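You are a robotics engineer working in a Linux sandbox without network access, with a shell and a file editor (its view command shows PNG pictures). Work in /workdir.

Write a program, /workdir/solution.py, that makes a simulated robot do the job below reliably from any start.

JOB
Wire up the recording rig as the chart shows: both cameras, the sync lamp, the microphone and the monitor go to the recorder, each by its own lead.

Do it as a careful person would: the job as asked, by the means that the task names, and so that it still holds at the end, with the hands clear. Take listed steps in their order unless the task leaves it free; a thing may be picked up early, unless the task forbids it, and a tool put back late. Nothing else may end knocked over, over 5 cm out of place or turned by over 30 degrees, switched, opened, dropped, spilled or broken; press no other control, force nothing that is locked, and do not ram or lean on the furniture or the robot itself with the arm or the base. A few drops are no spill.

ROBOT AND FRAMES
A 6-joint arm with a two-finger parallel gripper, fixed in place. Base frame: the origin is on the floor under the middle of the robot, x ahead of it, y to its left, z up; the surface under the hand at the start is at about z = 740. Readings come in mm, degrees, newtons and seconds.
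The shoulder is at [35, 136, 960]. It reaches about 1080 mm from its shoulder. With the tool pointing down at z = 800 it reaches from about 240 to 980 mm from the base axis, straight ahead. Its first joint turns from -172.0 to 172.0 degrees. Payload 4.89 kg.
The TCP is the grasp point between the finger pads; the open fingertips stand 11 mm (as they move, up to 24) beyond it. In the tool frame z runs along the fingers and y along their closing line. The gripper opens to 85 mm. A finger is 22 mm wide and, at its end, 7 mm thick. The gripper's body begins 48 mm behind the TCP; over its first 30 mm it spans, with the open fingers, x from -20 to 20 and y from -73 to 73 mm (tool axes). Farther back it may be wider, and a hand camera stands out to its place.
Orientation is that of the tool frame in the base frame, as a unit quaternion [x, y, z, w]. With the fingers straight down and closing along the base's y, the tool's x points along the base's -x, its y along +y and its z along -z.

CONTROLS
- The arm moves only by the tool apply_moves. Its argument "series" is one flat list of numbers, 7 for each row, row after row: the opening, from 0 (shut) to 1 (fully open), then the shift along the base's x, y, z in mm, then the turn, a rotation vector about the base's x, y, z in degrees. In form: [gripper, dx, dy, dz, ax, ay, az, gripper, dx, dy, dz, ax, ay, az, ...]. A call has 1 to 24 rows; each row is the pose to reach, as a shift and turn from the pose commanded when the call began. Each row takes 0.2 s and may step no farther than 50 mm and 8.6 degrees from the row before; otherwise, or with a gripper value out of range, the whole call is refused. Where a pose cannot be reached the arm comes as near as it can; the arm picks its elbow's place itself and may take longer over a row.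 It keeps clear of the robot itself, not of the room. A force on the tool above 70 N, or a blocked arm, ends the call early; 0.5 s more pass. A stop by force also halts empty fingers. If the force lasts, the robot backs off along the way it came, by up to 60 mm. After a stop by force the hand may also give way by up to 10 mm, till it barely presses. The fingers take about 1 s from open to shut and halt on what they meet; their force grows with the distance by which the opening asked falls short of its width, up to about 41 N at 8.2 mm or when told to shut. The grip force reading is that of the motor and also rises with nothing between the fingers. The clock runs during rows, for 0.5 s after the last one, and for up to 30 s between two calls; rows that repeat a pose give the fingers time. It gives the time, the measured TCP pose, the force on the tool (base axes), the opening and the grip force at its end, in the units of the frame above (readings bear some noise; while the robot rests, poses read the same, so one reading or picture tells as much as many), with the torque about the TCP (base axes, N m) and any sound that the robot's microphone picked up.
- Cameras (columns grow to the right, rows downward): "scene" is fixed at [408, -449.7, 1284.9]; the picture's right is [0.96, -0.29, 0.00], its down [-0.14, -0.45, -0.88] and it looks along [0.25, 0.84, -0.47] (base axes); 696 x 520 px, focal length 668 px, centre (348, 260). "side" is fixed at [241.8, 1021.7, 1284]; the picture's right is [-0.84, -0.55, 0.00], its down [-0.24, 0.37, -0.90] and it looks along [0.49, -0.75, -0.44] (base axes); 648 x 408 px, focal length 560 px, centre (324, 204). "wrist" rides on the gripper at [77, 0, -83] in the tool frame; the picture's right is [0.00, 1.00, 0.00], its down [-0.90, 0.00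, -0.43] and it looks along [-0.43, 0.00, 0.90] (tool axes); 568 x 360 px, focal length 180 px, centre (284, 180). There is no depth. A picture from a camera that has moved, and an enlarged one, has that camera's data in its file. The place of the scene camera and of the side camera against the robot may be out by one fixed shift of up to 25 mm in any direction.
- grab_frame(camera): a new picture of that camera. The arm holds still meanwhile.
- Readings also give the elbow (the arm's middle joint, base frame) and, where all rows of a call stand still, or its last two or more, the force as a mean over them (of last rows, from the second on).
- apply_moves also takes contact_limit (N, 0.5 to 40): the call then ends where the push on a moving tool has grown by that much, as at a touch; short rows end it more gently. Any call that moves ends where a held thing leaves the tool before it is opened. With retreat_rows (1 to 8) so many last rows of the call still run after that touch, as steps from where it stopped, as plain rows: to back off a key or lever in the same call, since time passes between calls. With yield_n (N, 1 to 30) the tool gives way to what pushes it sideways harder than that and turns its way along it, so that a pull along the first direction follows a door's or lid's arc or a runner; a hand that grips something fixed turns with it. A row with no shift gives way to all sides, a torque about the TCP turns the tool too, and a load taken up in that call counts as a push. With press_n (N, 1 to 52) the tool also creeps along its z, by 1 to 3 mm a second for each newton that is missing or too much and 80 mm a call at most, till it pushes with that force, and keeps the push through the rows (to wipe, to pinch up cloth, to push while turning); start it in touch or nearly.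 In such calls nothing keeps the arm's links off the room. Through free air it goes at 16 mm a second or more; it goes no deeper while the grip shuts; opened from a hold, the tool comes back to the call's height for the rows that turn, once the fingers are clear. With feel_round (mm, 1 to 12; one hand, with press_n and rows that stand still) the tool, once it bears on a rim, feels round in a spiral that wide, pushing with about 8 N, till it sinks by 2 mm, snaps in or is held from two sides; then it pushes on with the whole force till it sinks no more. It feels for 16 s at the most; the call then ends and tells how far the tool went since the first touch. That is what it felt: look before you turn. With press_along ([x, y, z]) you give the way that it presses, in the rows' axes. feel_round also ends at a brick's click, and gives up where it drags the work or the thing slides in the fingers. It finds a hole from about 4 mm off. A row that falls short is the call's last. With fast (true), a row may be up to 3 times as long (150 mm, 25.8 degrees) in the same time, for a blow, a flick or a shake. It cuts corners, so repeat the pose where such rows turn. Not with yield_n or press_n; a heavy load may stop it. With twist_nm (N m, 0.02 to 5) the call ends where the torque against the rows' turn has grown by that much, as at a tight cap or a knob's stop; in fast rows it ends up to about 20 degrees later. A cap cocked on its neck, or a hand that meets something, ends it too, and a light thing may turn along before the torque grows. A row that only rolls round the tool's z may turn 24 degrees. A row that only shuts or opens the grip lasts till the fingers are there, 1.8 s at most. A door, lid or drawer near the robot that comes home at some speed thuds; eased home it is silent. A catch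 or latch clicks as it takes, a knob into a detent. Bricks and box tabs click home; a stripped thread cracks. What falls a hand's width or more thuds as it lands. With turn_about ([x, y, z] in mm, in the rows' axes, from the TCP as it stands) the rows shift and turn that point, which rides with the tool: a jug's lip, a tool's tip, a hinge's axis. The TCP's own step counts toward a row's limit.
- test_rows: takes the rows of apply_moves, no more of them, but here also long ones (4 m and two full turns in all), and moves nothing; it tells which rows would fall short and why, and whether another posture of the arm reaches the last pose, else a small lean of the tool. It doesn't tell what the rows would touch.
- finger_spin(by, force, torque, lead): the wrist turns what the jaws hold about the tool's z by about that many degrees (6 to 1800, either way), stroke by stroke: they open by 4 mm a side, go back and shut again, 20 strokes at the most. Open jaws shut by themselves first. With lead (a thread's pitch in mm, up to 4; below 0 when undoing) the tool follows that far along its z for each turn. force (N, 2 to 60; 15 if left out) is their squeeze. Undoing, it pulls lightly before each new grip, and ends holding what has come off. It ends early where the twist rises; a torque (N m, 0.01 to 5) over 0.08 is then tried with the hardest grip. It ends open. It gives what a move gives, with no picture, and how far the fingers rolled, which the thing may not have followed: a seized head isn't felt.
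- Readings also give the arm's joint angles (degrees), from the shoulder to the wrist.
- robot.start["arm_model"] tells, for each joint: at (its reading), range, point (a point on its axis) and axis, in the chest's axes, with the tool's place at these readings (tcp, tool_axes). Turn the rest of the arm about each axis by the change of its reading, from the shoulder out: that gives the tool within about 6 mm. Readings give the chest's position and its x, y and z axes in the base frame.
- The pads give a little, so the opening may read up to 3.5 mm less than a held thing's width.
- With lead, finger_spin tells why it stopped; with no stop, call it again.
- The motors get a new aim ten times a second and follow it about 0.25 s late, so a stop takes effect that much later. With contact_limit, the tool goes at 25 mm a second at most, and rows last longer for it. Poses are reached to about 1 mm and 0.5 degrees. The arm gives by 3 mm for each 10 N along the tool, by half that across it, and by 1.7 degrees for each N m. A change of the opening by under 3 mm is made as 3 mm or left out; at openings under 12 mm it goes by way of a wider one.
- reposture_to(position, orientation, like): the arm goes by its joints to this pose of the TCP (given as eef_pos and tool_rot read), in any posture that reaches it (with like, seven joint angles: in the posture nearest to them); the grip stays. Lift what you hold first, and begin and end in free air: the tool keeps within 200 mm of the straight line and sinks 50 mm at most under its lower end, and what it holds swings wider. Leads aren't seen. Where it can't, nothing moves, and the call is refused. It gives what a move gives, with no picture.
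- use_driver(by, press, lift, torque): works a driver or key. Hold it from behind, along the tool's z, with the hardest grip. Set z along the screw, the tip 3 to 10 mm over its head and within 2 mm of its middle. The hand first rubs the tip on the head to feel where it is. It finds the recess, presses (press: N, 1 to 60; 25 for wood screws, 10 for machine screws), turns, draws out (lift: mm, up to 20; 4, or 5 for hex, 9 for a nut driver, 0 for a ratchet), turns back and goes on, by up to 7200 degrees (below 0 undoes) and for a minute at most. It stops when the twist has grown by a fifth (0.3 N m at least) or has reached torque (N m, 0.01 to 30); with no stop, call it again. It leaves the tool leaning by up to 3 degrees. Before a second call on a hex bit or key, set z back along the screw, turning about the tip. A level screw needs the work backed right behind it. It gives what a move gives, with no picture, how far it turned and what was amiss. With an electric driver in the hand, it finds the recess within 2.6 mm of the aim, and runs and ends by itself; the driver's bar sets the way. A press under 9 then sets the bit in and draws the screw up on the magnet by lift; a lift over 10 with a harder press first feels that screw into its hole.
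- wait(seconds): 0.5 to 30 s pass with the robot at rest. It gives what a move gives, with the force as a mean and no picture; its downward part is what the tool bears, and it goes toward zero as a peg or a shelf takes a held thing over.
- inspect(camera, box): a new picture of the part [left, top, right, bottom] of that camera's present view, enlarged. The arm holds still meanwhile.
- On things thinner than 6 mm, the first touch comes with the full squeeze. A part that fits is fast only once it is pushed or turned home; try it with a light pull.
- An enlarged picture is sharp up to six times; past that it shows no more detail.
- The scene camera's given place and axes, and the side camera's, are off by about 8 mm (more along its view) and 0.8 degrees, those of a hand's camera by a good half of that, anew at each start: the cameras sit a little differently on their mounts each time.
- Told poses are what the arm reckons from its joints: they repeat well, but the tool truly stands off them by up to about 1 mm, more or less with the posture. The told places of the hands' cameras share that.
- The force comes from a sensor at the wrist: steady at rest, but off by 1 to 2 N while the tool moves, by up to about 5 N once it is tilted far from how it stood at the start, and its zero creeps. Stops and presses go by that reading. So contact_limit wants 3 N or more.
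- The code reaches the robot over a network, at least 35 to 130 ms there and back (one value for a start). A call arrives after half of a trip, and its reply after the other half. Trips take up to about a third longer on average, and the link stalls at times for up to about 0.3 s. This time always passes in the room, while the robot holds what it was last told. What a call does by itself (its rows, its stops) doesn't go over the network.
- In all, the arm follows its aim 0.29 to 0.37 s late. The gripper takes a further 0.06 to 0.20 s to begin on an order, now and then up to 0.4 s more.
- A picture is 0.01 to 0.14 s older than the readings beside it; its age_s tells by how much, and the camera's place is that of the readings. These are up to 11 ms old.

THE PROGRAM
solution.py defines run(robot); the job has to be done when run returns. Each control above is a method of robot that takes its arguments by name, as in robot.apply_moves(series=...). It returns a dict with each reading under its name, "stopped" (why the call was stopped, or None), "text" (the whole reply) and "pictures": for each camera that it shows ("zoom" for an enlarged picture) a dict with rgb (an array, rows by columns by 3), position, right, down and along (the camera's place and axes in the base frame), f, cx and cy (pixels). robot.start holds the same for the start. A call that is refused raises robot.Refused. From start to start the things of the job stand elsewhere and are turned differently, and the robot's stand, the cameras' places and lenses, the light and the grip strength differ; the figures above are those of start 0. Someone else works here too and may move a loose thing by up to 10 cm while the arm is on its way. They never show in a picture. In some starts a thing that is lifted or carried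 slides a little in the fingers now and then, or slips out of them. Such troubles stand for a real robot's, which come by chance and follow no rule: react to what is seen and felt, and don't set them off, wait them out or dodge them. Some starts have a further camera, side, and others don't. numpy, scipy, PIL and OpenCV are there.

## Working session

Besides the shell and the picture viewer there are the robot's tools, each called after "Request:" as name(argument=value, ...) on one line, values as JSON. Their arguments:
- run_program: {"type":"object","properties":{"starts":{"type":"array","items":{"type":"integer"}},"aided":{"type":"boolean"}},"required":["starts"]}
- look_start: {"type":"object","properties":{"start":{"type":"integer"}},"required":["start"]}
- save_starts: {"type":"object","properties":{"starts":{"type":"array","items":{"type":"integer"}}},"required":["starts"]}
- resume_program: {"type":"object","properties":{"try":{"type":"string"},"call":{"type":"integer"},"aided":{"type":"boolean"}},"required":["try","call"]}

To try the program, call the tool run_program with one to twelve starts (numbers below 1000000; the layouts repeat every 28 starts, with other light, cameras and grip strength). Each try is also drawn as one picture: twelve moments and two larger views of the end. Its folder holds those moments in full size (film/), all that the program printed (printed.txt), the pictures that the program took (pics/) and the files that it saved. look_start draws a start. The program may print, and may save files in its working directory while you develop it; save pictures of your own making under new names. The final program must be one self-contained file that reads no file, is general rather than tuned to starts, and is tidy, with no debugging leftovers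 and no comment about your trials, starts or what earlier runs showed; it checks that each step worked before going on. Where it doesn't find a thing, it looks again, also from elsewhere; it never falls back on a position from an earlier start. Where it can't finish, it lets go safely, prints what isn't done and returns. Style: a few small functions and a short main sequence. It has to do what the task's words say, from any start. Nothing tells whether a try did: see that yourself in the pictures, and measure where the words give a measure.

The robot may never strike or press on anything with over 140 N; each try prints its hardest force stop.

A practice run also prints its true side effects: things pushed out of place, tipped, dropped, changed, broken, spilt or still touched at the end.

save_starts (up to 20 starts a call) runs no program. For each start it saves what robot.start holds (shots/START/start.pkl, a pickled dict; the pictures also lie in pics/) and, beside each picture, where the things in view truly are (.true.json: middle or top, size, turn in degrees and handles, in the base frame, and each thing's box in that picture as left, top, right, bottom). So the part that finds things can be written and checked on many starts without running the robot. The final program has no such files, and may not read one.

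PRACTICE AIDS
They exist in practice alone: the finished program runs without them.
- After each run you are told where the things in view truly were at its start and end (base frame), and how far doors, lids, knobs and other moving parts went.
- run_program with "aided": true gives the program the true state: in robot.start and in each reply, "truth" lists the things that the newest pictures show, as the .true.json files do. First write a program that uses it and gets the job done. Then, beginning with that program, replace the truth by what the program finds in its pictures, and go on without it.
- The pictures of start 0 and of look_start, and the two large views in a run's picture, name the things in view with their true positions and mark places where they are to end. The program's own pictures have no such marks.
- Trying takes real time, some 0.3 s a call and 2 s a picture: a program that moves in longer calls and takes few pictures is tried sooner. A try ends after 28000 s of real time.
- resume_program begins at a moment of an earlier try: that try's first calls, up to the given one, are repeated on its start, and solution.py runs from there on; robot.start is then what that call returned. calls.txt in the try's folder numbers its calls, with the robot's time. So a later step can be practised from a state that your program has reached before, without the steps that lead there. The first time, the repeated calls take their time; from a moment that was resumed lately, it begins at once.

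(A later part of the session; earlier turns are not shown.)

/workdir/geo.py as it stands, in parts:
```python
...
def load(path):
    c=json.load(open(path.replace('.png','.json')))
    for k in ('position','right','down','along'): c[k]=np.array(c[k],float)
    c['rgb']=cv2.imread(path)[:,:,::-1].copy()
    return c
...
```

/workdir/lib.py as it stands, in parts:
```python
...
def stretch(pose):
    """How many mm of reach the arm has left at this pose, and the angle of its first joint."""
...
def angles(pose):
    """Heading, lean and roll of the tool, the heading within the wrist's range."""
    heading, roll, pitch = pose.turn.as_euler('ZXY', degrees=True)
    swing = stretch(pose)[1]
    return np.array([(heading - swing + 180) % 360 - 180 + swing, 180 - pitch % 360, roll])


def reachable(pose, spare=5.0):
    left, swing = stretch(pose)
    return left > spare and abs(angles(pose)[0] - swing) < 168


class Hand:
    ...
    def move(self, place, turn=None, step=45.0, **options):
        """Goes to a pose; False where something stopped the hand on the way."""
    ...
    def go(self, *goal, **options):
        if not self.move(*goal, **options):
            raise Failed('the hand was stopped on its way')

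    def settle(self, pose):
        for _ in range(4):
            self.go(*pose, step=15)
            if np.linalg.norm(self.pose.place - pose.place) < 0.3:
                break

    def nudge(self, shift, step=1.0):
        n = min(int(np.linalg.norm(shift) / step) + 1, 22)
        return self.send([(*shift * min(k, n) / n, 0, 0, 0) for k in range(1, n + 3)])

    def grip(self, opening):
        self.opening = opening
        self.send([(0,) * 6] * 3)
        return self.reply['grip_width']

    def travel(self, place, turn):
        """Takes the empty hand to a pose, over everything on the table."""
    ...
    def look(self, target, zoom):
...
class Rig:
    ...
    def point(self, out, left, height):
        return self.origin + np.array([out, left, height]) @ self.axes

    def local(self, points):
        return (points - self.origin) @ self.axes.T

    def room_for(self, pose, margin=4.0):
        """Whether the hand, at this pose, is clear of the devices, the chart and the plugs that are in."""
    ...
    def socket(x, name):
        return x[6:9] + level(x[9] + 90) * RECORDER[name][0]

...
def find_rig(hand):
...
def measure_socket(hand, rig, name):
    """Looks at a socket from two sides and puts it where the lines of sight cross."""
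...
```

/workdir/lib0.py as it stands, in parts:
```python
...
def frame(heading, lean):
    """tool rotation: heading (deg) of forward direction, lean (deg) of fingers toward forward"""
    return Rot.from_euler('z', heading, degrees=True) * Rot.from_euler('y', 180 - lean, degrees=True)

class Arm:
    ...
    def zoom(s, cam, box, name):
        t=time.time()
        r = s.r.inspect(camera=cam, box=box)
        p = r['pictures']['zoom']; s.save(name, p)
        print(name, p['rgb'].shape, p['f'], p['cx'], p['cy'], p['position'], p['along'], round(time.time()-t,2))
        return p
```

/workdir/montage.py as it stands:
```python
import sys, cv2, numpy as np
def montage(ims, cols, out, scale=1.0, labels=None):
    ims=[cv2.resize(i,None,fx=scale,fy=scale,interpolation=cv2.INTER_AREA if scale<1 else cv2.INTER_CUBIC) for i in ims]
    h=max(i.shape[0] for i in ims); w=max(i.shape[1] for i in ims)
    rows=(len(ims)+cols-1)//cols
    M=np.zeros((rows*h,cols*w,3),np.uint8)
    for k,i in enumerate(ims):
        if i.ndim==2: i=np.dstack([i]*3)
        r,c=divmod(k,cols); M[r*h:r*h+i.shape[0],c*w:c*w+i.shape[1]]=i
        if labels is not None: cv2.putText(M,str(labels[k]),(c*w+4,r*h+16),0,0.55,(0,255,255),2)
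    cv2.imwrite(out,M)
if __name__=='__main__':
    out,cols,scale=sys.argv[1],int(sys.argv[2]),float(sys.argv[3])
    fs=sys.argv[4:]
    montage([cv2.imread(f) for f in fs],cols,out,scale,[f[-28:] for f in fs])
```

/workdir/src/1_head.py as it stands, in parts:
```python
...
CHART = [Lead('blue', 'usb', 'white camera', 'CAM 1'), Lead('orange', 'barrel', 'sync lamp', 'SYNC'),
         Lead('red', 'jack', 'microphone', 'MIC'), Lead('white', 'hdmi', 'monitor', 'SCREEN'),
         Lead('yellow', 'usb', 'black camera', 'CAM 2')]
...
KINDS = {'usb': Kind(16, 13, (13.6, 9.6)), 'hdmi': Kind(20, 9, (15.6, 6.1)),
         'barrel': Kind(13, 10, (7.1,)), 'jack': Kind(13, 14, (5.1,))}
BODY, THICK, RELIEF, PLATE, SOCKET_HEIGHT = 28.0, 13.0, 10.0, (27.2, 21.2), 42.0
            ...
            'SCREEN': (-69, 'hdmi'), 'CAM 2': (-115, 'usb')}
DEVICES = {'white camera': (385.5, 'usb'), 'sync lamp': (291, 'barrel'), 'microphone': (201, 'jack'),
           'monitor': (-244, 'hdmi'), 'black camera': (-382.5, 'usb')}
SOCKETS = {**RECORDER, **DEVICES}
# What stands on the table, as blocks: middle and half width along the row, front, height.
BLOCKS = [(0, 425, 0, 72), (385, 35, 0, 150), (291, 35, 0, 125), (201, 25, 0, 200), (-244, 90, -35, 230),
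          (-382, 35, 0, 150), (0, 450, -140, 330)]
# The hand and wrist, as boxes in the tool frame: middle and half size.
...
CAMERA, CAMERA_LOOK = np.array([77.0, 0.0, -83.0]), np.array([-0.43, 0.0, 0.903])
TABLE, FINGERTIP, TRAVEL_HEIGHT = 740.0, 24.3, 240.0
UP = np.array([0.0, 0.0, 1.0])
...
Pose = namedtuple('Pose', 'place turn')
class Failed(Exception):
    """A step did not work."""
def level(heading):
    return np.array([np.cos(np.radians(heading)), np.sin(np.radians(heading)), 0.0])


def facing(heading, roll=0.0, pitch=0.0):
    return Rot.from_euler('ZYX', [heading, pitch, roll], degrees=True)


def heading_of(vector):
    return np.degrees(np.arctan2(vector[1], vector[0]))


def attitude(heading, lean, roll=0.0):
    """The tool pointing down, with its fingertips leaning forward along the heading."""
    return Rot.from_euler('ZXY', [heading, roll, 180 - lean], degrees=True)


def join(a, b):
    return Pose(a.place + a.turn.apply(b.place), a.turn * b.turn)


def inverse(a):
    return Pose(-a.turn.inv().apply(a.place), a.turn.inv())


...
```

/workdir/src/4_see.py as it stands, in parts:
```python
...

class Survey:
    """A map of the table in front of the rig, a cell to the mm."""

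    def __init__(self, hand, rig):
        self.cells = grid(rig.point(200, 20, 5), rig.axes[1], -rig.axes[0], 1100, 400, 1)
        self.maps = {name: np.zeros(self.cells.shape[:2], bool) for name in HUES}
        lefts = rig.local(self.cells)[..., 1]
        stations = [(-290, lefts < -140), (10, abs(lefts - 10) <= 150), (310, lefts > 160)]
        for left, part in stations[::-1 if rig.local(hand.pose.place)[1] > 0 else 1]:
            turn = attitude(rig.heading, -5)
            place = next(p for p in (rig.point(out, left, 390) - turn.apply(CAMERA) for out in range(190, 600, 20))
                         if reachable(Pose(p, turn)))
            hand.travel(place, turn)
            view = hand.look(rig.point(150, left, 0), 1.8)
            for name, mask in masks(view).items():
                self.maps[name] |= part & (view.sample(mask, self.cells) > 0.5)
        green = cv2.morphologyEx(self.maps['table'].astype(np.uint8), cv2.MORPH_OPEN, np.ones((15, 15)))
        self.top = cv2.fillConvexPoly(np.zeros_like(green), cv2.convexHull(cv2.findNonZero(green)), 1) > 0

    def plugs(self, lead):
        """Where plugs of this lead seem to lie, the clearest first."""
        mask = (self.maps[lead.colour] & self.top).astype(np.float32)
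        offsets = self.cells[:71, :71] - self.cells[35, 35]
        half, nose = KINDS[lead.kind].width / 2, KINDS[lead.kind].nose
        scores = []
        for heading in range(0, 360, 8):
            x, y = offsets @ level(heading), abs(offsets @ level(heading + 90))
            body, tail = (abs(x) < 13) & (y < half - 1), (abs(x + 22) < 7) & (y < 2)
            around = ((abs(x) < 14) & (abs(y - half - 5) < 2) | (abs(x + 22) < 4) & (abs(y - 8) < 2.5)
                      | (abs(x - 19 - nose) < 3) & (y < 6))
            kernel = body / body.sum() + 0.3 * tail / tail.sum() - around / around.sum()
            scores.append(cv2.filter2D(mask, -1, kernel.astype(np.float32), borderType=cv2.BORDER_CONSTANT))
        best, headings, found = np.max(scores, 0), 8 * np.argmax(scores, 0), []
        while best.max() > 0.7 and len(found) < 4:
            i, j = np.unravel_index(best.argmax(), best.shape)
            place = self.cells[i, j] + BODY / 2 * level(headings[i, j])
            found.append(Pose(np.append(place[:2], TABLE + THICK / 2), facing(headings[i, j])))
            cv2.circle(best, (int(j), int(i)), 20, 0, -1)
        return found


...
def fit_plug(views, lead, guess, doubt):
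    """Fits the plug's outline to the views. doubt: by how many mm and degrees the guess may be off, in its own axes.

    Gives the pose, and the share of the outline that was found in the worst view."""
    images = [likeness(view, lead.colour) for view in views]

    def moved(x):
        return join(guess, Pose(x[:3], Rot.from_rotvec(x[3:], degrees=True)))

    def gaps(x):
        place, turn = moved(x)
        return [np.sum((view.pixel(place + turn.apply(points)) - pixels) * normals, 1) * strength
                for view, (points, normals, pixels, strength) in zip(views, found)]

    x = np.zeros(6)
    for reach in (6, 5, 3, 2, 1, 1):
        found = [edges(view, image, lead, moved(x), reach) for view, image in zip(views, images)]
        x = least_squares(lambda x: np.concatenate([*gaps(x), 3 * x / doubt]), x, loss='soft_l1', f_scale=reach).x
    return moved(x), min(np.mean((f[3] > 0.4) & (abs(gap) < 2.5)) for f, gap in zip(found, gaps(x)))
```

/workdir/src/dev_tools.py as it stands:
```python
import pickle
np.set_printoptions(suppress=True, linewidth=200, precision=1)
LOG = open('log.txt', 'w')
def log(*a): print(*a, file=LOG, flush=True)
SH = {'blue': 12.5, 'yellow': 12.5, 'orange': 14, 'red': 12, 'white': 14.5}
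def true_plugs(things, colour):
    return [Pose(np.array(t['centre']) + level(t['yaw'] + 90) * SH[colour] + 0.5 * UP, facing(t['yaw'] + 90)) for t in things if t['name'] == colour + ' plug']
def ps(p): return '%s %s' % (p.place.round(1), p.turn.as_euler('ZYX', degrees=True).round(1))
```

View /workdir/v/a.png

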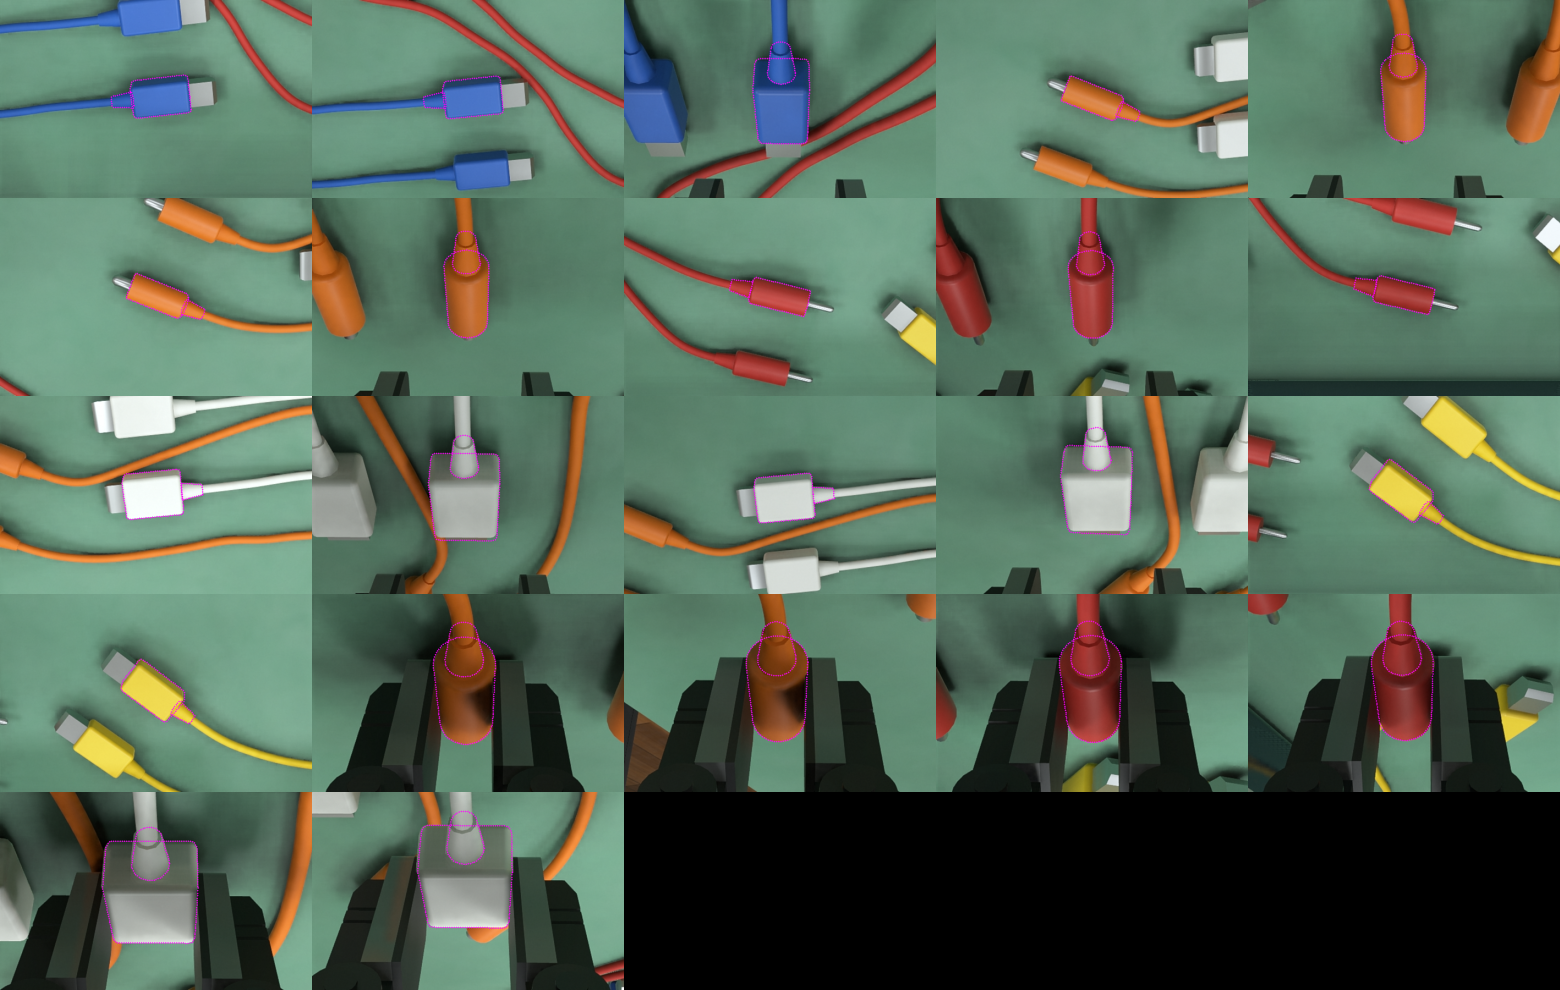

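```bash
cd /workdir; sed -i "s/(385.5, 'usb')/(385, 'usb')/; s/(291, 'barrel')/(290, 'barrel')/; s/(201, 'jack')/(200, 'jack')/; s/(-244, 'hdmi')/(-245, 'hdmi')/; s/(-382.5, 'usb')/(-385, 'usb')/; s/(291, 35, 0, 125), (201, 25, 0, 200), (-244, 90/(290, 35, 0, 125), (200, 25, 0, 200), (-245, 90/; s/(-382, 35/(-385, 35/" src/1_head.py
python3 - <<'EOF'
import re
p='src/4_see.py'; s=open(p).read()
s=s.replace("3 * x / doubt","8 * x / doubt")
s=s.replace("""            cv2.circle(best, (int(j), int(i)), 20, 0, -1)
""","""            for back in (0, 15, 30):
                best[np.linalg.norm(self.cells - self.cells[i, j] + back * level(headings[i, j]), axis=2) < 16] = 0
""")
s=s.replace("""            turn = attitude(rig.heading, -5)
            place = next(p for p in (rig.point(out, left, 390) - turn.apply(CAMERA) for out in range(190, 600, 20))
                         if reachable(Pose(p, turn)))
            hand.travel(place, turn)
""","""            hand.travel(*overhead(rig, rig.point(190, left, 390), -5))
""")
s=s.replace('''class Survey:''','''def overhead(rig, camera, lean):
    """A pose within reach that has the camera at this place, or as little nearer to the robot as need be."""
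    turn = attitude(rig.heading, lean)
    poses = (Pose(camera - turn.apply(CAMERA) - pull * level(heading_of(camera)), turn) for pull in range(0, 500, 15))
    return next(pose for pose in poses if reachable(pose) and rig.room_for(pose))


class Survey:''')
open(p,'w').write(s)
EOF
cat > src/5_do.py <<'EOF'
def along(pose, distance):
    return pose.place + pose.turn.apply([distance, 0, 0])


def grasp_of(lean, back=6.0):
    """The tool in the frame of a plug: the fingers this far behind its shoulder, their tips just above its underside."""
    s, c = np.sin(np.radians(lean)), np.cos(np.radians(lean))
    return Pose(np.array([-8 * c - 21.3 * s - back, 0, 21.3 * c + 8 * s + 4 - THICK / 2]), attitude(0, lean))


def seated(rig, name, skew=0.0):
    """The pose of a plug that is home in this socket, yawed and rolled by skew about the middle of its nose."""
    turn = facing(rig.heading + skew, skew)
    return Pose(rig.sockets[name] + 8 * level(rig.heading) - turn.apply([8, 0, 0]), turn)


def least_skew(rig, name, grasp):
    """By how many degrees a plug has to be held askew for the arm to reach this socket."""
    return next((skew for skew in range(9) if reachable(join(seated(rig, name, skew), grasp), 4 - skew)), 99)


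def look_at_plug(hand, rig, lead, guess):
    """Measures a plug from above. Gives the view and the plug's pose, or fails where there is none."""
    middle = along(guess, -BODY / 2)
    hand.opening = 85
    hand.travel(*overhead(rig, middle + 270 * UP + 95 * rig.axes[0], 0))
    view = hand.look(middle, 6)
    rolls = (0, 90) if len(KINDS[lead.kind].hole) == 2 else (0,)
    guesses = [join(guess, Pose(UP * (KINDS[lead.kind].width - THICK) * roll / 180, facing(0, roll))) for roll in rolls]
    pose, share = max((fit_plug([view], lead, g, [20, 20, 1, 3, 3, 40]) for g in guesses), key=lambda fit: fit[1])
    if share < 0.5:
        raise Failed('no plug lies there')
    return view, pose


def choose_grasp(rig, plug, name):
    grasps = [grasp_of(lean) for lean in (30, 35, 26, 40, 44, 48)]
    grasps = [g for g in grasps if reachable(join(plug, g)) and rig.room_for(join(plug, g))]
    if not grasps:
        raise Failed('no room for the hand')
    return min(grasps, key=lambda g: (least_skew(rig, name, g), -min(stretch(join(seated(rig, name), g))[0], 15)))


def pick_up(hand, rig, lead, guess, name):
    """Takes a plug so that it can go into the named socket. Gives its pose in the tool's frame."""
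    above, plug = look_at_plug(hand, rig, lead, guess)
    if abs(plug.turn.apply(UP)[2]) < 0.7:
        raise Failed('on its side')
    grasp, width = choose_grasp(rig, plug, name), KINDS[lead.kind].width
    hand.opening = width + 9
    tool = join(plug, grasp)
    hand.travel(tool.place + 35 * UP, tool.turn)
    plug, share = fit_plug([above, hand.look(along(plug, -BODY / 2), 5)], lead, plug, [10, 10, 5, 5, 10, 10])
    if share < 0.45:
        raise Failed('the plug has moved')
    tool = join(Pose(plug.place, facing(heading_of(plug.turn.apply(level(0))))), grasp)
    hand.settle(Pose(tool.place + 20 * UP, tool.turn))
    hand.move(*tool, contact_limit=5)
    if abs(hand.grip(0) - width) > 1.5:
        hand.grip(width + 9)
        raise Failed('the grip is not right')
    held = join(inverse(hand.pose), plug)
    return Pose(held.place * [1, 0, 1], held.turn)


def lay_out(hand, rig, survey, lead, name):
    """Lifts the whole lead clear of the others and lays it down on top of them, from a free spot towards the socket."""
    goal = rig.sockets[name] + 100 * rig.axes[0]
    free = cv2.distanceTransform((survey.top & (survey.maps['table'] | survey.maps[lead.colour])).astype(np.uint8), cv2.DIST_L2, 3)
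    out = rig.local(survey.cells)[..., 0]
    span = np.linalg.norm(survey.cells - goal, axis=2)
    edge = cv2.distanceTransform(survey.top.astype(np.uint8), cv2.DIST_L2, 3)
    score = np.minimum(free, 50) - 0.3 * abs(span - 350) - np.maximum(160 - out, 0) - np.maximum(90 - edge, 0)
    spot = survey.cells.reshape(-1, 3)[score.argmax()]
    heading = heading_of(goal - spot)
    turn = attitude(heading, angles(hand.pose)[1])
    top = spot + 60 * level(heading) + 590 * UP
    log('lay', rig.local(spot), heading)
    hand.go(hand.pose.place + 60 * UP, contact_limit=6)
    hand.go(top * [0, 0, 1] + (hand.pose.place + top) * [0.5, 0.5, 0], contact_limit=6)
    hand.go(top, turn, step=20)
    snap(hand)
    hand.go(top - 70 * UP, step=15)
    hand.go(goal + 200 * UP, step=20)
    snap(hand)


def carry(hand, rig, lead, held, name):
    """Brings the held plug in front of its socket and measures how it sits in the fingers."""
    tool = join(seated(rig, name), inverse(held))
    front = tool.place + 100 * rig.axes[0]
    if hand.pose.place[2] < TABLE + 100:
        hand.go(hand.pose.place + 60 * UP, contact_limit=6)
    hand.go(front + 160 * UP, tool.turn, contact_limit=6)
    hand.go(front, tool.turn, step=25)
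    guess = join(hand.pose, held)
    plug, share = fit_plug([hand.look(along(guess, -BODY / 2), 5)], lead, guess, [2, 1, 2, 1, 8, 1])
    log('held', share, ps(join(inverse(guess), plug)))
    if share < 0.3:
        raise Failed('the plug is not in the fingers')
    return join(inverse(hand.pose), plug)


def plug_in(hand, rig, lead, held, name):
    ahead, nose = level(rig.heading), KINDS[lead.kind].nose
    tool = join(seated(rig, name, least_skew(rig, name, inverse(held))), inverse(held))
    hand.settle(Pose(tool.place - (nose + 3) * ahead, tool.turn))
    hand.nudge(0 * ahead)
    zero, trace = hand.force, []
    for _ in range(25):
        moved = hand.nudge(1.5 * ahead)
        gap, push = (tool.place - hand.pose.place) @ ahead, (zero - hand.force) @ ahead
        trace.append('%.1f:%.0f%s' % (gap, push, 'S' * ('snap' in hand.reply['text'])))
        if not moved or gap > nose - 4 and push > 9 or gap < 1 and push > 17 or gap < -3 or push > 35:
            break
    log('push', name, least_skew(rig, name, inverse(held)), hand.reply['grasp_force'], ' '.join(trace))
    hand.nudge(-push / 2.7 * ahead)
    if gap < nose - 4:
        hand.grip(KINDS[lead.kind].width + 10)
        hand.move(hand.pose.place + 25 * UP - 15 * ahead)
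        plug, share = fit_plug([hand.look(rig.sockets[name] - 14 * ahead, 5)], lead, seated(rig, name), [20, 2, 0.5, 1, 3, 3])
        log('  seen', share, ps(join(inverse(seated(rig, name)), plug)))
        rig.filled.add(name)
    else:
        hand.move(hand.pose.place - 100 * ahead); hand.move(hand.pose.place - 32 * UP); hand.grip(30)
        raise Failed('missed')
EOF
cat > src/exp2.py <<'EOF'
def snap(hand):
    r = hand.robot.grab_frame(camera='scene')
    log('  truth', [(t['centre'], t['yaw'], t['foot_top_z']) for t in r.get('truth', []) if t['name'] == CUR[0] + ' plug'], 'hand', hand.pose.place, angles(hand.pose))
CUR = ['']
def run(robot):
    hand = Hand(robot)
    rig = find_rig(hand)
    for n in sorted(SOCKETS, key=lambda n: SOCKETS[n][0]):
        if n != 'PHONES': rig.sockets[n] = measure_socket(hand, rig, n)
    for lead in [CHART[k] for k in (1, 2, 3, 4, 0)]:
        CUR[0] = lead.colour
        for name in (lead.device, lead.socket):
            hand.opening = 85
            s = Survey(hand, rig)
            for guess in sorted(s.plugs(lead)[:2], key=lambda p: -rig.local(p.place)[0]):
                if any(np.linalg.norm(guess.place[:2] - rig.sockets[n][:2]) < 45 for n in (lead.device,) if n in rig.filled): continue
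                try:
                    log(lead.colour, name, 't', hand.reply['t'], ps(guess))
                    held = pick_up(hand, rig, lead, guess, name)
                    if name == lead.device: lay_out(hand, rig, s, lead, name)
                    held = carry(hand, rig, lead, held, name)
                    plug_in(hand, rig, lead, held, name)
                    snap(hand)
                    break
                except Failed as e:
                    log('FAILED', e, hand.reply['stopped']); hand.grip(40)
    hand.travel([450, 330, 1050], attitude(0, 0))
EOF
cat > mk.sh <<'EOF'
cd /workdir; cat src/[1-9]_*.py > lib.py; cat lib.py src/dev_tools.py src/$1.py > solution.py; python3 -c "import solution"
EOF
sh mk.sh exp2
```

```text
(no output)
```

Request:
run_program(starts=[25,1], aided=true)

```text
start 25: the program ran to its end; ended at 542 s after 421 calls; force stops 0; side effects: none; picture: runs/012_start25/film.png
truly, at the start (base frame, mm): blue lead middle [591.0, 184.0, 743.0]; blue plug middle [619.0, 330.0, 746.0], turned -19.0 degrees; blue plug middle [657.0, 317.0, 746.0], turned -19.0 degrees; orange lead middle [557.0, 529.0, 743.0]; orange plug middle [509.0, 389.0, 746.0], turned 169.0 degrees; orange plug middle [549.0, 384.0, 746.0], turned 168.0 degrees; red lead middle [702.0, 38.0, 743.0]; red plug middle [686.0, 186.0, 746.0], turned -2.0 degrees; red plug middle [726.0, 185.0, 746.0], turned -2.0 degrees; white lead middle [623.0, 681.0, 743.0]; white plug middle [559.0, 549.0, 746.0], turned 164.0 degrees; white plug middle [598.0, 536.0, 746.0], turned 162.0 degrees; yellow lead middle [691.0, 566.0, 743.0]; yellow plug middle [613.0, 446.0, 746.0], turned 146.0 degrees; yellow plug middle [646.0, 424.0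, 746.0], turned 146.0 degrees
truly, at the end (base frame, mm): blue lead middle [594.0, 187.0, 743.0]; blue plug middle [640.0, 329.0, 746.0], turned -24.0 degrees; blue plug middle [657.0, 317.0, 746.0], turned -17.0 degrees; orange lead middle [558.0, 420.0, 757.0]; orange plug middle [736.0, 439.0, 782.0], turned 90.0 degrees; orange plug middle [607.0, 467.0, 746.0], turned 160.0 degrees; red lead middle [701.0, 38.0, 743.0]; red plug middle [686.0, 186.0, 747.0], turned -2.0 degrees; red plug middle [726.0, 185.0, 746.0], turned -2.0 degrees; white lead middle [596.0, 212.0, 764.0]; white plug middle [735.0, 125.0, 782.0], turned -90.0 degrees; white plug middle [687.0, 315.0, 753.0], turned 46.0 degrees; yellow lead middle [691.0, 566.0, 743.0]; yellow plug middle [614.0, 446.0, 746.0], turned 145.0 degrees; yellow plug middle [646.0, 424.0, 746.0], turned 146.0 degrees

start 1: the program ran to its end; ended at 734 s after 547 calls; force stops 0; side effects: none; picture: runs/012_start1/film.png
truly, at the start (base frame, mm): blue lead middle [536.0, 24.0, 743.0]; blue plug middle [562.0, 170.0, 746.0], turned -18.0 degrees; blue plug middle [600.0, 158.0, 746.0], turned -18.0 degrees; orange lead middle [392.0, 516.0, 743.0]; orange plug middle [377.0, 370.0, 746.0], turned -178.0 degrees; orange plug middle [417.0, 372.0, 746.0], turned -178.0 degrees; red lead middle [531.0, 202.0, 743.0]; red plug middle [514.0, 339.0, 746.0], turned 18.0 degrees; red plug middle [552.0, 351.0, 746.0], turned 18.0 degrees; white lead middle [488.0, 629.0, 743.0]; white plug middle [459.0, 486.0, 746.0], turned 172.0 degrees; white plug middle [499.0, 483.0, 746.0], turned 175.0 degrees; yellow lead middle [565.0, 628.0, 743.0]; yellow plug middle [563.0, 482.0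, 746.0], turned -178.0 degrees; yellow plug middle [603.0, 483.0, 746.0], turned -170.0 degrees
truly, at the end (base frame, mm): blue lead middle [509.0, 581.0, 768.0]; blue plug middle [638.0, 705.0, 782.0], turned -90.0 degrees; blue plug middle [632.0, 435.0, 782.0], turned 90.0 degrees; orange lead middle [532.0, 475.0, 755.0]; orange plug middle [636.0, 610.0, 782.0], turned -90.0 degrees; orange plug middle [636.0, 389.0, 782.0], turned -90.0 degrees; red lead middle [503.0, 460.0, 763.0]; red plug middle [638.0, 520.0, 782.0], turned -90.0 degrees; red plug middle [638.0, 343.0, 782.0], turned -90.0 degrees; white lead middle [566.0, 493.0, 780.0]; white plug middle [456.0, 424.0, 750.0], turned 143.0 degrees; white plug middle [471.0, 381.0, 752.0], turned 129.0 degrees; yellow lead middle [565.0, 628.0, 743.0]; yellow plug middle [563.0, 482.0, 746.0], turned -178.0 degrees; yellow plug middle [603.0, 483.0, 746.0], turned -170.0 degrees
```

```bash
cd /workdir; for s in 25 1; do cut -c1-260 runs/012_start$s/log.txt; echo; done
```

```text
orange sync lamp t 61.6 [504.4 375.9 746.5] [-104.    0.    0.]
lay [193. -56.   5.] 74.88738706294559
FAILED the hand was stopped on its way None
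orange sync lamp t 106.0 [543.4 371.8 746.5] [-104.    0.    0.]
FAILED no plug lies there None
orange SYNC t 122.4 [549.3 419.6 746.5] [-16.   0.   0.]
held 0.6104651162790697 [ 1.6  0.1 -0.6] [ 0.2 -1.4  0. ]
push SYNC 0 26.0 11.7:-0 10.2:0 8.9:0 7.7:1 6.6:2 5.6:4 4.7:7 3.5:7 3.0:10 2.5:13 1.7:16 -2.0:9S -2.2:13 -2.6:15 -3.1:19
  seen 0.695364238410596 [0.3 0.1 0. ] [-0.2 -1.7 -0. ]
  truth [([736.0, 439.0, 782.0], 90.0, [773.0, 791.0]), ([607.0, 467.0, 746.0], 159.0, [738.0, 755.0])] hand [710.9 438.8 829.5] [-0.3 27.7  0.1]
red microphone t 199.7 [685.5 197.9 746.5] [88.  0.  0.]
FAILED no room for the hand None
red microphone t 205.9 [725.5 195.7 746.5] [88.  0.  0.]
FAILED no room for the hand None
red MIC t 221.4 [685.5 197.9 746.5] [88.  0.  0.]
FAILED no room for the hand None
red MIC t 229.4 [726.5 197.7 746.5] [88.  0.  0.]
FAILED no room for the hand None
white monitor t 244.4 [555.9 531.8 746.5] [-104.    0.    0.]
lay [ 221. -530.    5.] 66.80168432365893
  truth [([553.0, -96.0, 1314.0], -24.0, [1306.0, 1322.0]), ([500.0, -132.0, 817.0], 154.0, [792.0, 841.0])] hand [ 549.2 -104.4 1335. ] [66.8 30.1 -0. ]
  truth [([651.0, 134.0, 961.0], -23.0, [953.0, 969.0]), ([499.0, -155.0, 750.0], 89.0, [740.0, 760.0])] hand [647.3 125.4 982.2] [67.  29.8  0.3]
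held 0.38967136150234744 [ 1.3  0.2 -2.3] [-0.1 -2.8  0.1]
push monitor 0 25.6 10.7:0 9.4:0 8.1:0 6.4:0 5.3:1 4.1:3 3.4:5 2.1:8 1.1:9 0.4:13 0.1:14 -3.6:8S
  seen 0.5969387755102041 [-2.1  0.1  6.9] [  1.2 -10.   -0.1]
  truth [([735.0, 125.0, 783.0], -90.0, [775.0, 790.0]), ([486.0, -150.0, 746.0], 142.0, [740.0, 753.0])] hand [711.9 124.6 830. ] [ 0.1 25.3  0.2]
white SCREEN t 348.1 [ 477.3 -159.4  746.5] [-128.    0.    0.]
held 0.45754716981132076 [ 0.7 -0.1 -1.6] [-0.8  0.3  0.1]
push SCREEN 0 25.8 10.3:0 9.0:1 7.6:0 5.7:0 5.1:4 5.0:9 4.9:13 4.8:17 4.6:20 4.0:23 2.8:24 1.4:25 0.4:25
  seen 0.25301204819277107 [10.4 -3.8  0. ] [-2.2  0.  -0. ]
  truth [([735.0, 125.0, 782.0], -90.0, [775.0, 789.0]), ([689.0, 312.0, 753.0], 47.0, [739.0, 768.0])] hand [707.7 300.7 828.1] [ 0.1 28.7  1.3]
yellow black camera t 436.9 [607.4 442.1 746.5] [-128.    0.    0.]
FAILED no room for the hand None
yellow black camera t 443.9 [640.9 413.9 746.5] [-120.    0.    0.]
FAILED no room for the hand None
yellow CAM 2 t 459.5 [608.4 443.1 746.5] [-128.    0.    0.]
FAILED no room for the hand None
yellow CAM 2 t 467.1 [641.9 414.9 746.5] [-120.    0.    0.]
FAILED no room for the hand None
blue white camera t 481.9 [644.6 325.6 746.5] [64.  0.  0.]
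FAILED no plug lies there None
blue white camera t 489.6 [658.8 324.3 746.5] [72.  0.  0.]
FAILED the grip is not right None
blue CAM 1 t 524.1 [625.5 317.1 746.5] [-176.    0.    0.]
FAILED no plug lies there None
blue CAM 1 t 531.9 [658.8 325.3 746.5] [72.  0.  0.]
FAILED on its side None

orange sync lamp t 57.6 [378.  356.8 746.5] [-88.   0.   0.]
lay [193. -45.   5.] 74.41668562216309
  truth [([476.0, 341.0, 1314.0], -16.0, [1307.0, 1321.0]), ([465.0, 275.0, 819.0], 160.0, [795.0, 843.0])] hand [ 473.8  332.2 1334.6] [74.6 30.2 -0.2]
  truth [([553.0, 619.0, 961.0], -16.0, [954.0, 968.0]), ([438.0, 256.0, 747.0], 159.0, [739.0, 754.0])] hand [551.  610.4 981.2] [74.6 30.2 -0.2]
held 0.5732484076433121 [ 0.9  0.  -0. ] [-0.1 -0.2  0. ]
push sync lamp 0 27.7 11.5:0 10.4:0 8.9:1 7.6:4 7.0:5 6.5:8 5.3:8 4.6:11 3.8:14 3.6:15 -0.4:11S -0.4:13 -0.6:19
  seen 0.697841726618705 [ 1.3 -0.1  0. ] [-0.1 -3.2  0. ]
  truth [([636.0, 610.0, 782.0], -90.0, [774.0, 789.0]), ([425.0, 255.0, 747.0], 171.0, [740.0, 753.0])] hand [611.5 609.7 828.1] [ 0.5 28.6  0.1]
orange SYNC t 157.6 [421.2 239.3 746.5] [-104.    0.    0.]
held 0.6050955414012739 [ 1.9  0.3 -0.2] [-0.1  0.6  0. ]
push SYNC 0 27.8 11.9:0 10.3:0 8.9:0 8.2:2 7.1:4 6.2:6 5.0:8 4.4:10 3.6:13 3.1:15 -0.7:8S -0.8:13 -0.9:16 -1.2:19
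  seen 0.697841726618705 [ 0.9 -0.   0. ] [-0.2 -2.8  0. ]
  truth [([636.0, 610.0, 782.0], -90.0, [774.0, 789.0]), ([636.0, 389.0, 782.0], -90.0, [775.0, 789.0])] hand [611.7 388.4 826.9] [-0.1 28.1  0.1]
red microphone t 233.2 [513.1 350.5 746.5] [104.   0.   0.]
lay [ 221. -126.    5.] 69.64950738492905
  truth [([455.0, 261.0, 1317.0], -20.0, [1309.0, 1324.0]), ([436.0, 207.0, 814.0], 143.0, [787.0, 842.0])] hand [ 450.6  249.9 1335.7] [69.7 29.9 -0.1]
  truth [([554.0, 531.0, 964.0], -20.0, [956.0, 972.0]), ([510.0, 198.0, 747.0], -158.0, [738.0, 757.0])] hand [550.  520.1 981.6] [69.8 29.9 -0.1]
held 0.6086956521739131 [4.1 0.6 2.9] [ 0.2 -5.3 -0. ]
push microphone 0 28.5 14.8:0 13.3:-0 12.4:0 10.1:0 8.9:0 8.3:2 7.1:4 6.3:6 3.9:3 3.6:7 3.1:10 2.5:12 1.5:14 0.7:15 -3.3:8S
  seen 0.7163120567375887 [ 1.4 -0.2  0. ] [-0.3 -1.4  0. ]
  truth [([638.0, 520.0, 782.0], -90.0, [775.0, 789.0]), ([526.0, 210.0, 747.0], -144.0, [740.0, 753.0])] hand [613.1 520.1 826.6] [-0.6 24.  -0.1]
red MIC t 330.8 [534.5 198.4 746.5] [-56.   0.   0.]
held 0.5961538461538461 [ 2.2  0.5 -0.5] [ 0.2 -0.6 -0. ]
push MIC 0 28.0 15.4:-0 13.9:-0 12.4:0 11.0:0 9.7:1 8.9:3 7.5:4 6.6:6 4.4:3 3.9:5 3.3:8 2.3:11 1.8:12 -1.5:9S -2.9:8 -2.9:11 -3.1:17
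  seen 0.7050359712230215 [0.9 0.1 0. ] [ 0.1 -1.2 -0. ]
  truth [([638.0, 520.0, 782.0], -90.0, [775.0, 789.0]), ([638.0, 343.0, 782.0], -90.0, [775.0, 789.0])] hand [612.7 340.6 828.4] [-0.  28.5  3.6]
white monitor t 408.2 [455.9 470.3 746.5] [-104.    0.    0.]
lay [224.  71.   5.] -68.58562793749805
FAILED the hand was stopped on its way stopped in row 4: the force on the tool changed by as much as was asked; the commanded pose now lies on the row's line, as far along as the tool got
white monitor t 439.9 [499.9 468.  746.5] [-96.   0.   0.]
lay [224.  71.   5.] -68.58562793749805
FAILED the hand was stopped on its way None
white SCREEN t 494.5 [454.  411.3 746.5] [-104.    0.    0.]
FAILED on its side None
white SCREEN t 502.5 [461.4 371.2 746.5] [-136.    0.    0.]
FAILED on its side None
yellow black camera t 517.1 [565.8 471.  746.5] [-88.   0.   0.]
FAILED on its side None
yellow black camera t 525.4 [607.8 472.3 746.5] [-80.   0.   0.]
FAILED no room for the hand None
yellow CAM 2 t 539.6 [565.8 471.  746.5] [-88.   0.   0.]
FAILED on its side None
yellow CAM 2 t 547.4 [607.8 473.3 746.5] [-80.   0.   0.]
FAILED on its side None
blue white camera t 561.1 [567.  181.3 746.5] [72.  0.  0.]
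lay [170.  -4.   5.] 79.67411367195193
  truth [([494.0, 386.0, 1315.0], -11.0, [1308.0, 1321.0]), ([508.0, 253.0, 828.0], 170.0, [801.0, 855.0])] hand [ 491.7  374.9 1334.5] [79.4 29.9  0.1]
  truth [([554.0, 716.0, 960.0], -11.0, [952.0, 968.0]), ([497.0, 304.0, 749.0], 83.0, [739.0, 760.0])] hand [551.9 705.1 980.5] [79.3 29.9  0.1]
held 0.6497175141242938 [ 3.   0.  -0.8] [ 0.3 -2.9 -0.1]
push white camera 0 27.2 15.2:-0 13.4:-0 12.2:-0 10.0:0 9.0:1 8.5:3 7.4:4 7.0:7 4.5:5 4.1:7 3.6:10 2.7:12 2.4:15 -1.7:8S -1.9:13 -2.0:17
  seen 0.6797385620915033 [ 1.2  0.2 -0. ] [ 0.1 -1.1  0. ]
  truth [([638.0, 705.0, 782.0], -90.0, [775.0, 789.0]), ([491.0, 308.0, 747.0], 4.0, [739.0, 755.0])] hand [612.  705.2 828.4] [ 0.1 27.2 -0. ]
blue CAM 1 t 663.7 [491.  295.9 746.5] [-88.   0.   0.]
held 0.6167664670658682 [ 4.5  0.1 -0.9] [-0.2 -0.8 -0. ]
push CAM 1 0 27.8 14.7:0 13.2:0 11.1:0 10.3:0 8.7:0 7.5:3 6.2:4 5.4:5 4.7:7 3.0:4 2.8:9 2.3:12 2.0:15 1.1:19 0.8:22
  seen 0.6688741721854304 [-3.6  0.3  0. ] [ 0.3 -1.  -0. ]
  truth [([638.0, 705.0, 782.0], -90.0, [775.0, 789.0]), ([632.0, 435.0, 782.0], 90.0, [775.0, 789.0])] hand [604.3 435.1 825.9] [ 0.3 32.9 -0.2]
```

View /workdir/runs/012_start1/film.png

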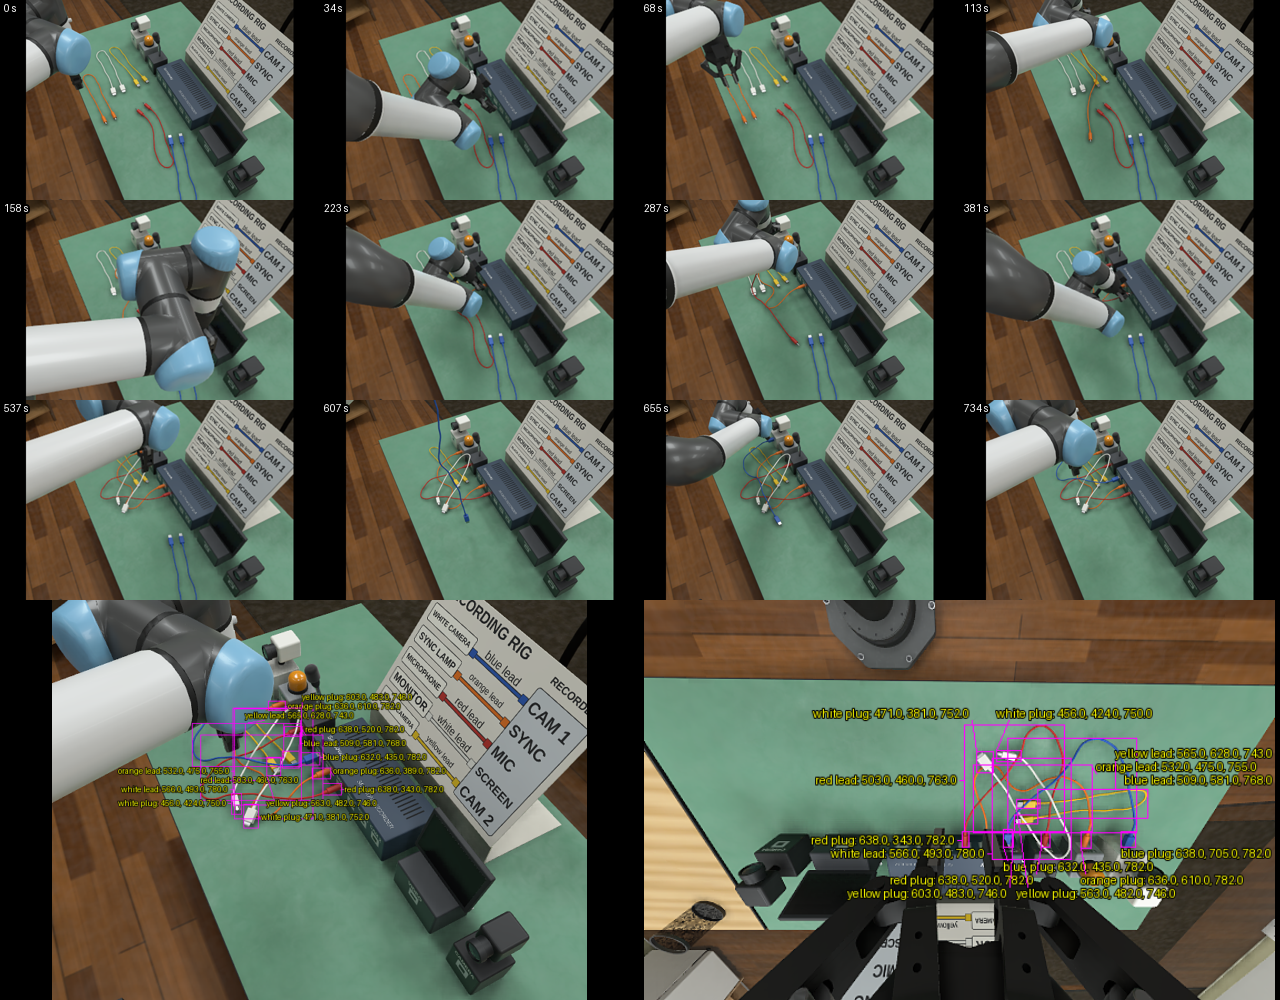

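```bash
cd /workdir; ls runs/012_start1/pics/*zoom.png | tail -8; python3 -c "
import pickle,cv2,glob
from montage import montage
D=pickle.load(open('runs/007_start25/D.pkl','rb'))
Z=sorted(glob.glob('runs/012_start1/pics/*zoom.png'))
ims=[cv2.imread(f) for f in Z[-4:]]
for n in ('CAM 1','SCREEN'):
    im=D[n][0]['rgb'][120:240,190:379,::-1]; ims.append(cv2.resize((255*(im/255.)**0.5).astype('uint8'),(568,360),interpolation=cv2.INTER_CUBIC))
montage(ims,3,'v/a.png',0.8)
"
```

```text
runs/012_start1/pics/531_zoom.png
runs/012_start1/pics/536_zoom.png
runs/012_start1/pics/539_zoom.png
runs/012_start1/pics/542_zoom.png
runs/012_start1/pics/546_zoom.png
runs/012_start1/pics/551_zoom.png
runs/012_start1/pics/563_zoom.png
runs/012_start1/pics/588_zoom.png
```

View /workdir/v/a.png

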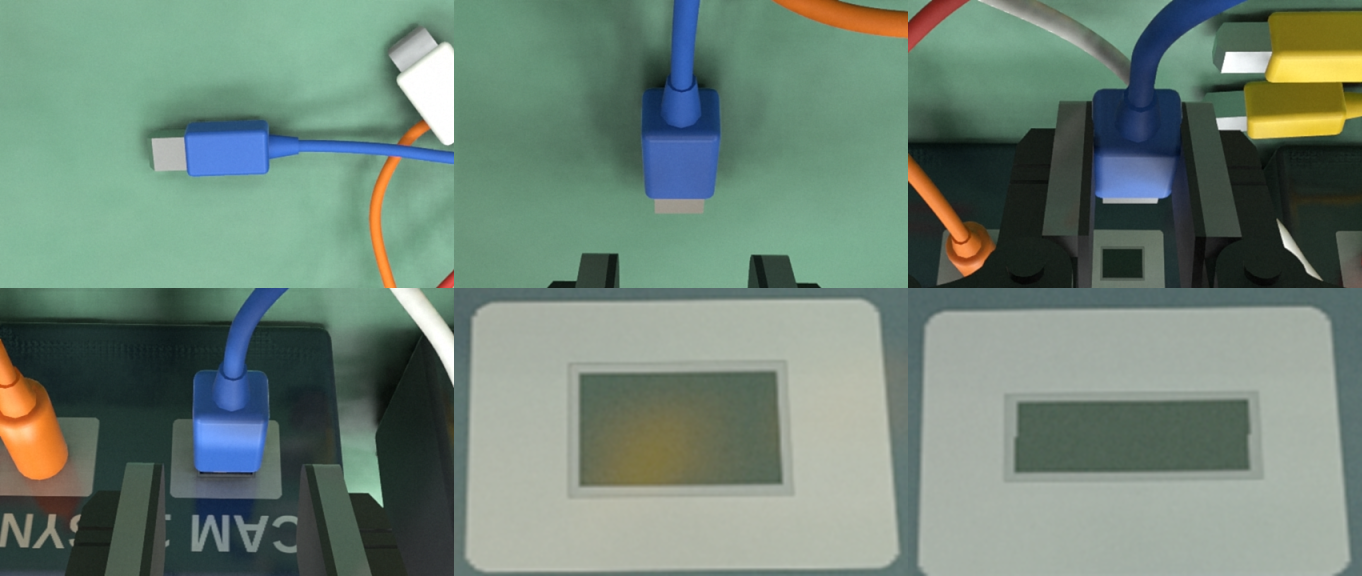

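```bash
cd /workdir; tail -32 runs/012_start1/calls.txt | tr '\n' ';'; cat > src/exp3.py <<'EOF'
def run(robot):
    hand = Hand(robot); hand.opening = 0
    log(hand.pose.place, hand.force, hand.reply['grip_width'])
    for k in range(8):
        hand.nudge(1.5 * level(0))
        t = [t['centre'] for t in robot.grab_frame(camera='wrist')['truth'] if t['name'] == 'blue plug']
        log(hand.pose.place, hand.force, hand.reply['torque'], 'snap' in hand.reply['text'], t)
    for k in range(9):
        hand.nudge(-2.5 * level(0))
        t = [t['centre'] for t in robot.grab_frame(camera='wrist')['truth'] if t['name'] == 'blue plug']
        log(hand.pose.place, hand.force, 'snap' in hand.reply['text'], t)
EOF
sh mk.sh exp3
```

```text
516 694.3 s apply_moves;517 696.5 s apply_moves;518 696.6 s grab_frame;519 696.6 s inspect;520 698.7 s apply_moves;521 699.8 s apply_moves;522 700.8 s apply_moves;523 701.9 s apply_moves;524 703.1 s apply_moves;525 704.5 s apply_moves;526 706.0 s apply_moves;527 707.4 s apply_moves;528 708.9 s apply_moves;529 710.3 s apply_moves;530 711.8 s apply_moves;531 713.2 s apply_moves;532 714.6 s apply_moves;533 716.1 s apply_moves;534 717.5 s apply_moves;535 719.0 s apply_moves;536 720.4 s apply_moves;537 721.8 s apply_moves;538 723.3 s apply_moves;539 724.7 s apply_moves;540 727.6 s apply_moves;541 729.6 s apply_moves;542 730.7 s apply_moves;543 730.7 s grab_frame;544 730.8 s inspect;545 730.9 s grab_frame;546 732.5 s apply_moves;547 734.4 s apply_moves;
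```

Request:
resume_program(try="runs/012_start1", call=538, aided=true)

```text
start 1: the program ran to its end; ended at 750 s after 34 calls; force stops 0; side effects: rr blue lead b is still touched; picture: runs/013_start1/film.png
truly, at the start (base frame, mm): blue lead middle [536.0, 24.0, 743.0]; blue plug middle [562.0, 170.0, 746.0], turned -18.0 degrees; blue plug middle [600.0, 158.0, 746.0], turned -18.0 degrees; orange lead middle [392.0, 516.0, 743.0]; orange plug middle [377.0, 370.0, 746.0], turned -178.0 degrees; orange plug middle [417.0, 372.0, 746.0], turned -178.0 degrees; red lead middle [531.0, 202.0, 743.0]; red plug middle [514.0, 339.0, 746.0], turned 18.0 degrees; red plug middle [552.0, 351.0, 746.0], turned 18.0 degrees; white lead middle [488.0, 629.0, 743.0]; white plug middle [459.0, 486.0, 746.0], turned 172.0 degrees; white plug middle [499.0, 483.0, 746.0], turned 175.0 degrees; yellow lead middle [565.0, 628.0, 743.0]; yellow plug middle [563.0, 482.0, 746.0], turned -178.0 degrees; yellow plug middle [603.0, 483.0, 746.0], turned -170.0 degrees
truly, at the end (base frame, mm): blue lead middle [506.0, 580.0, 768.0]; blue plug middle [638.0, 705.0, 782.0], turned -90.0 degrees; blue plug middle [626.0, 435.0, 782.0], turned 90.0 degrees; orange lead middle [532.0, 475.0, 755.0]; orange plug middle [636.0, 610.0, 782.0], turned -90.0 degrees; orange plug middle [636.0, 389.0, 782.0], turned -90.0 degrees; red lead middle [503.0, 460.0, 762.0]; red plug middle [638.0, 520.0, 782.0], turned -90.0 degrees; red plug middle [638.0, 343.0, 782.0], turned -90.0 degrees; white lead middle [567.0, 493.0, 779.0]; white plug middle [456.0, 424.0, 750.0], turned 153.0 degrees; white plug middle [471.0, 381.0, 752.0], turned 129.0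 degrees; yellow lead middle [565.0, 628.0, 743.0]; yellow plug middle [563.0, 482.0, 746.0], turned -178.0 degrees; yellow plug middle [603.0, 483.0, 746.0], turned -170.0 degrees; wiring chart middle [910.0, 294.0, 903.0], turned -90.0 degrees
```

```bash
cd /workdir; cat runs/013_start1/log.txt
```

```text
[619.8 435.  802.8] [-18.9  -4.3   6.1] 16.0
[620.1 435.  802.9] [-22.3  -4.    5. ] [0.19, 0.24, -0.02] False [[638.0, 705.0, 782.0], [633.0, 435.0, 783.0]]
[624.9 435.4 802.2] [-15.4  -2.7   3.5] [0.08, 0.03, 0.04] True [[638.0, 705.0, 782.0], [637.0, 435.0, 783.0]]
[624.9 435.4 802.2] [-16.3  -2.1   3.7] [0.06, 0.08, 0.02] False [[638.0, 705.0, 782.0], [637.0, 435.0, 783.0]]
[625.  435.4 802.3] [-20.3  -3.6   4.1] [0.05, 0.11, -0.03] False [[638.0, 705.0, 782.0], [637.0, 435.0, 783.0]]
[625.1 435.4 802.3] [-22.7  -3.    4.2] [0.08, 0.17, 0.0] False [[638.0, 705.0, 782.0], [637.0, 435.0, 783.0]]
[625.7 435.2 801.5] [-27.2  -3.7   3.7] [0.1, 0.27, -0.02] False [[638.0, 705.0, 782.0], [638.0, 435.0, 782.0]]
[625.9 435.2 801.4] [-28.3  -3.5   3. ] [0.1, 0.29, -0.02] False [[638.0, 705.0, 782.0], [638.0, 435.0, 782.0]]
[627.2 435.5 801.2] [-30.7  -4.8   3.6] [0.04, 0.41, -0.11] False [[638.0, 705.0, 782.0], [638.0, 435.0, 782.0]]
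[627.1 435.4 801. ] [-22.6  -2.5   2.6] False [[638.0, 705.0, 782.0], [638.0, 435.0, 782.0]]
[627.  435.4 800.9] [-16.3  -1.6   1.8] False [[638.0, 705.0, 782.0], [638.0, 435.0, 782.0]]
[626.9 435.3 800.8] [-9.3 -0.4 -0.5] False [[638.0, 705.0, 782.0], [638.0, 435.0, 782.0]]
[626.8 435.3 800.7] [-3.   0.4 -1.4] False [[638.0, 705.0, 782.0], [638.0, 435.0, 782.0]]
[627.  434.7 800.7] [ 2.8  0.9 -2.8] False [[638.0, 705.0, 782.0], [637.0, 435.0, 782.0]]
[626.3 434.8 800.5] [ 7.1  0.9 -3.9] False [[638.0, 705.0, 782.0], [637.0, 435.0, 782.0]]
[623.6 434.5 800.5] [ 8.1 -0.2 -3.7] False [[638.0, 705.0, 782.0], [634.0, 435.0, 782.0]]
[618.7 434.8 800.5] [ 2.3 -1.6 -2.3] False [[638.0, 705.0, 782.0], [630.0, 435.0, 782.0]]
[615.5 435.2 801.3] [-0.8 -1.1 -2. ] False [[638.0, 705.0, 782.0], [626.0, 435.0, 782.0]]
```

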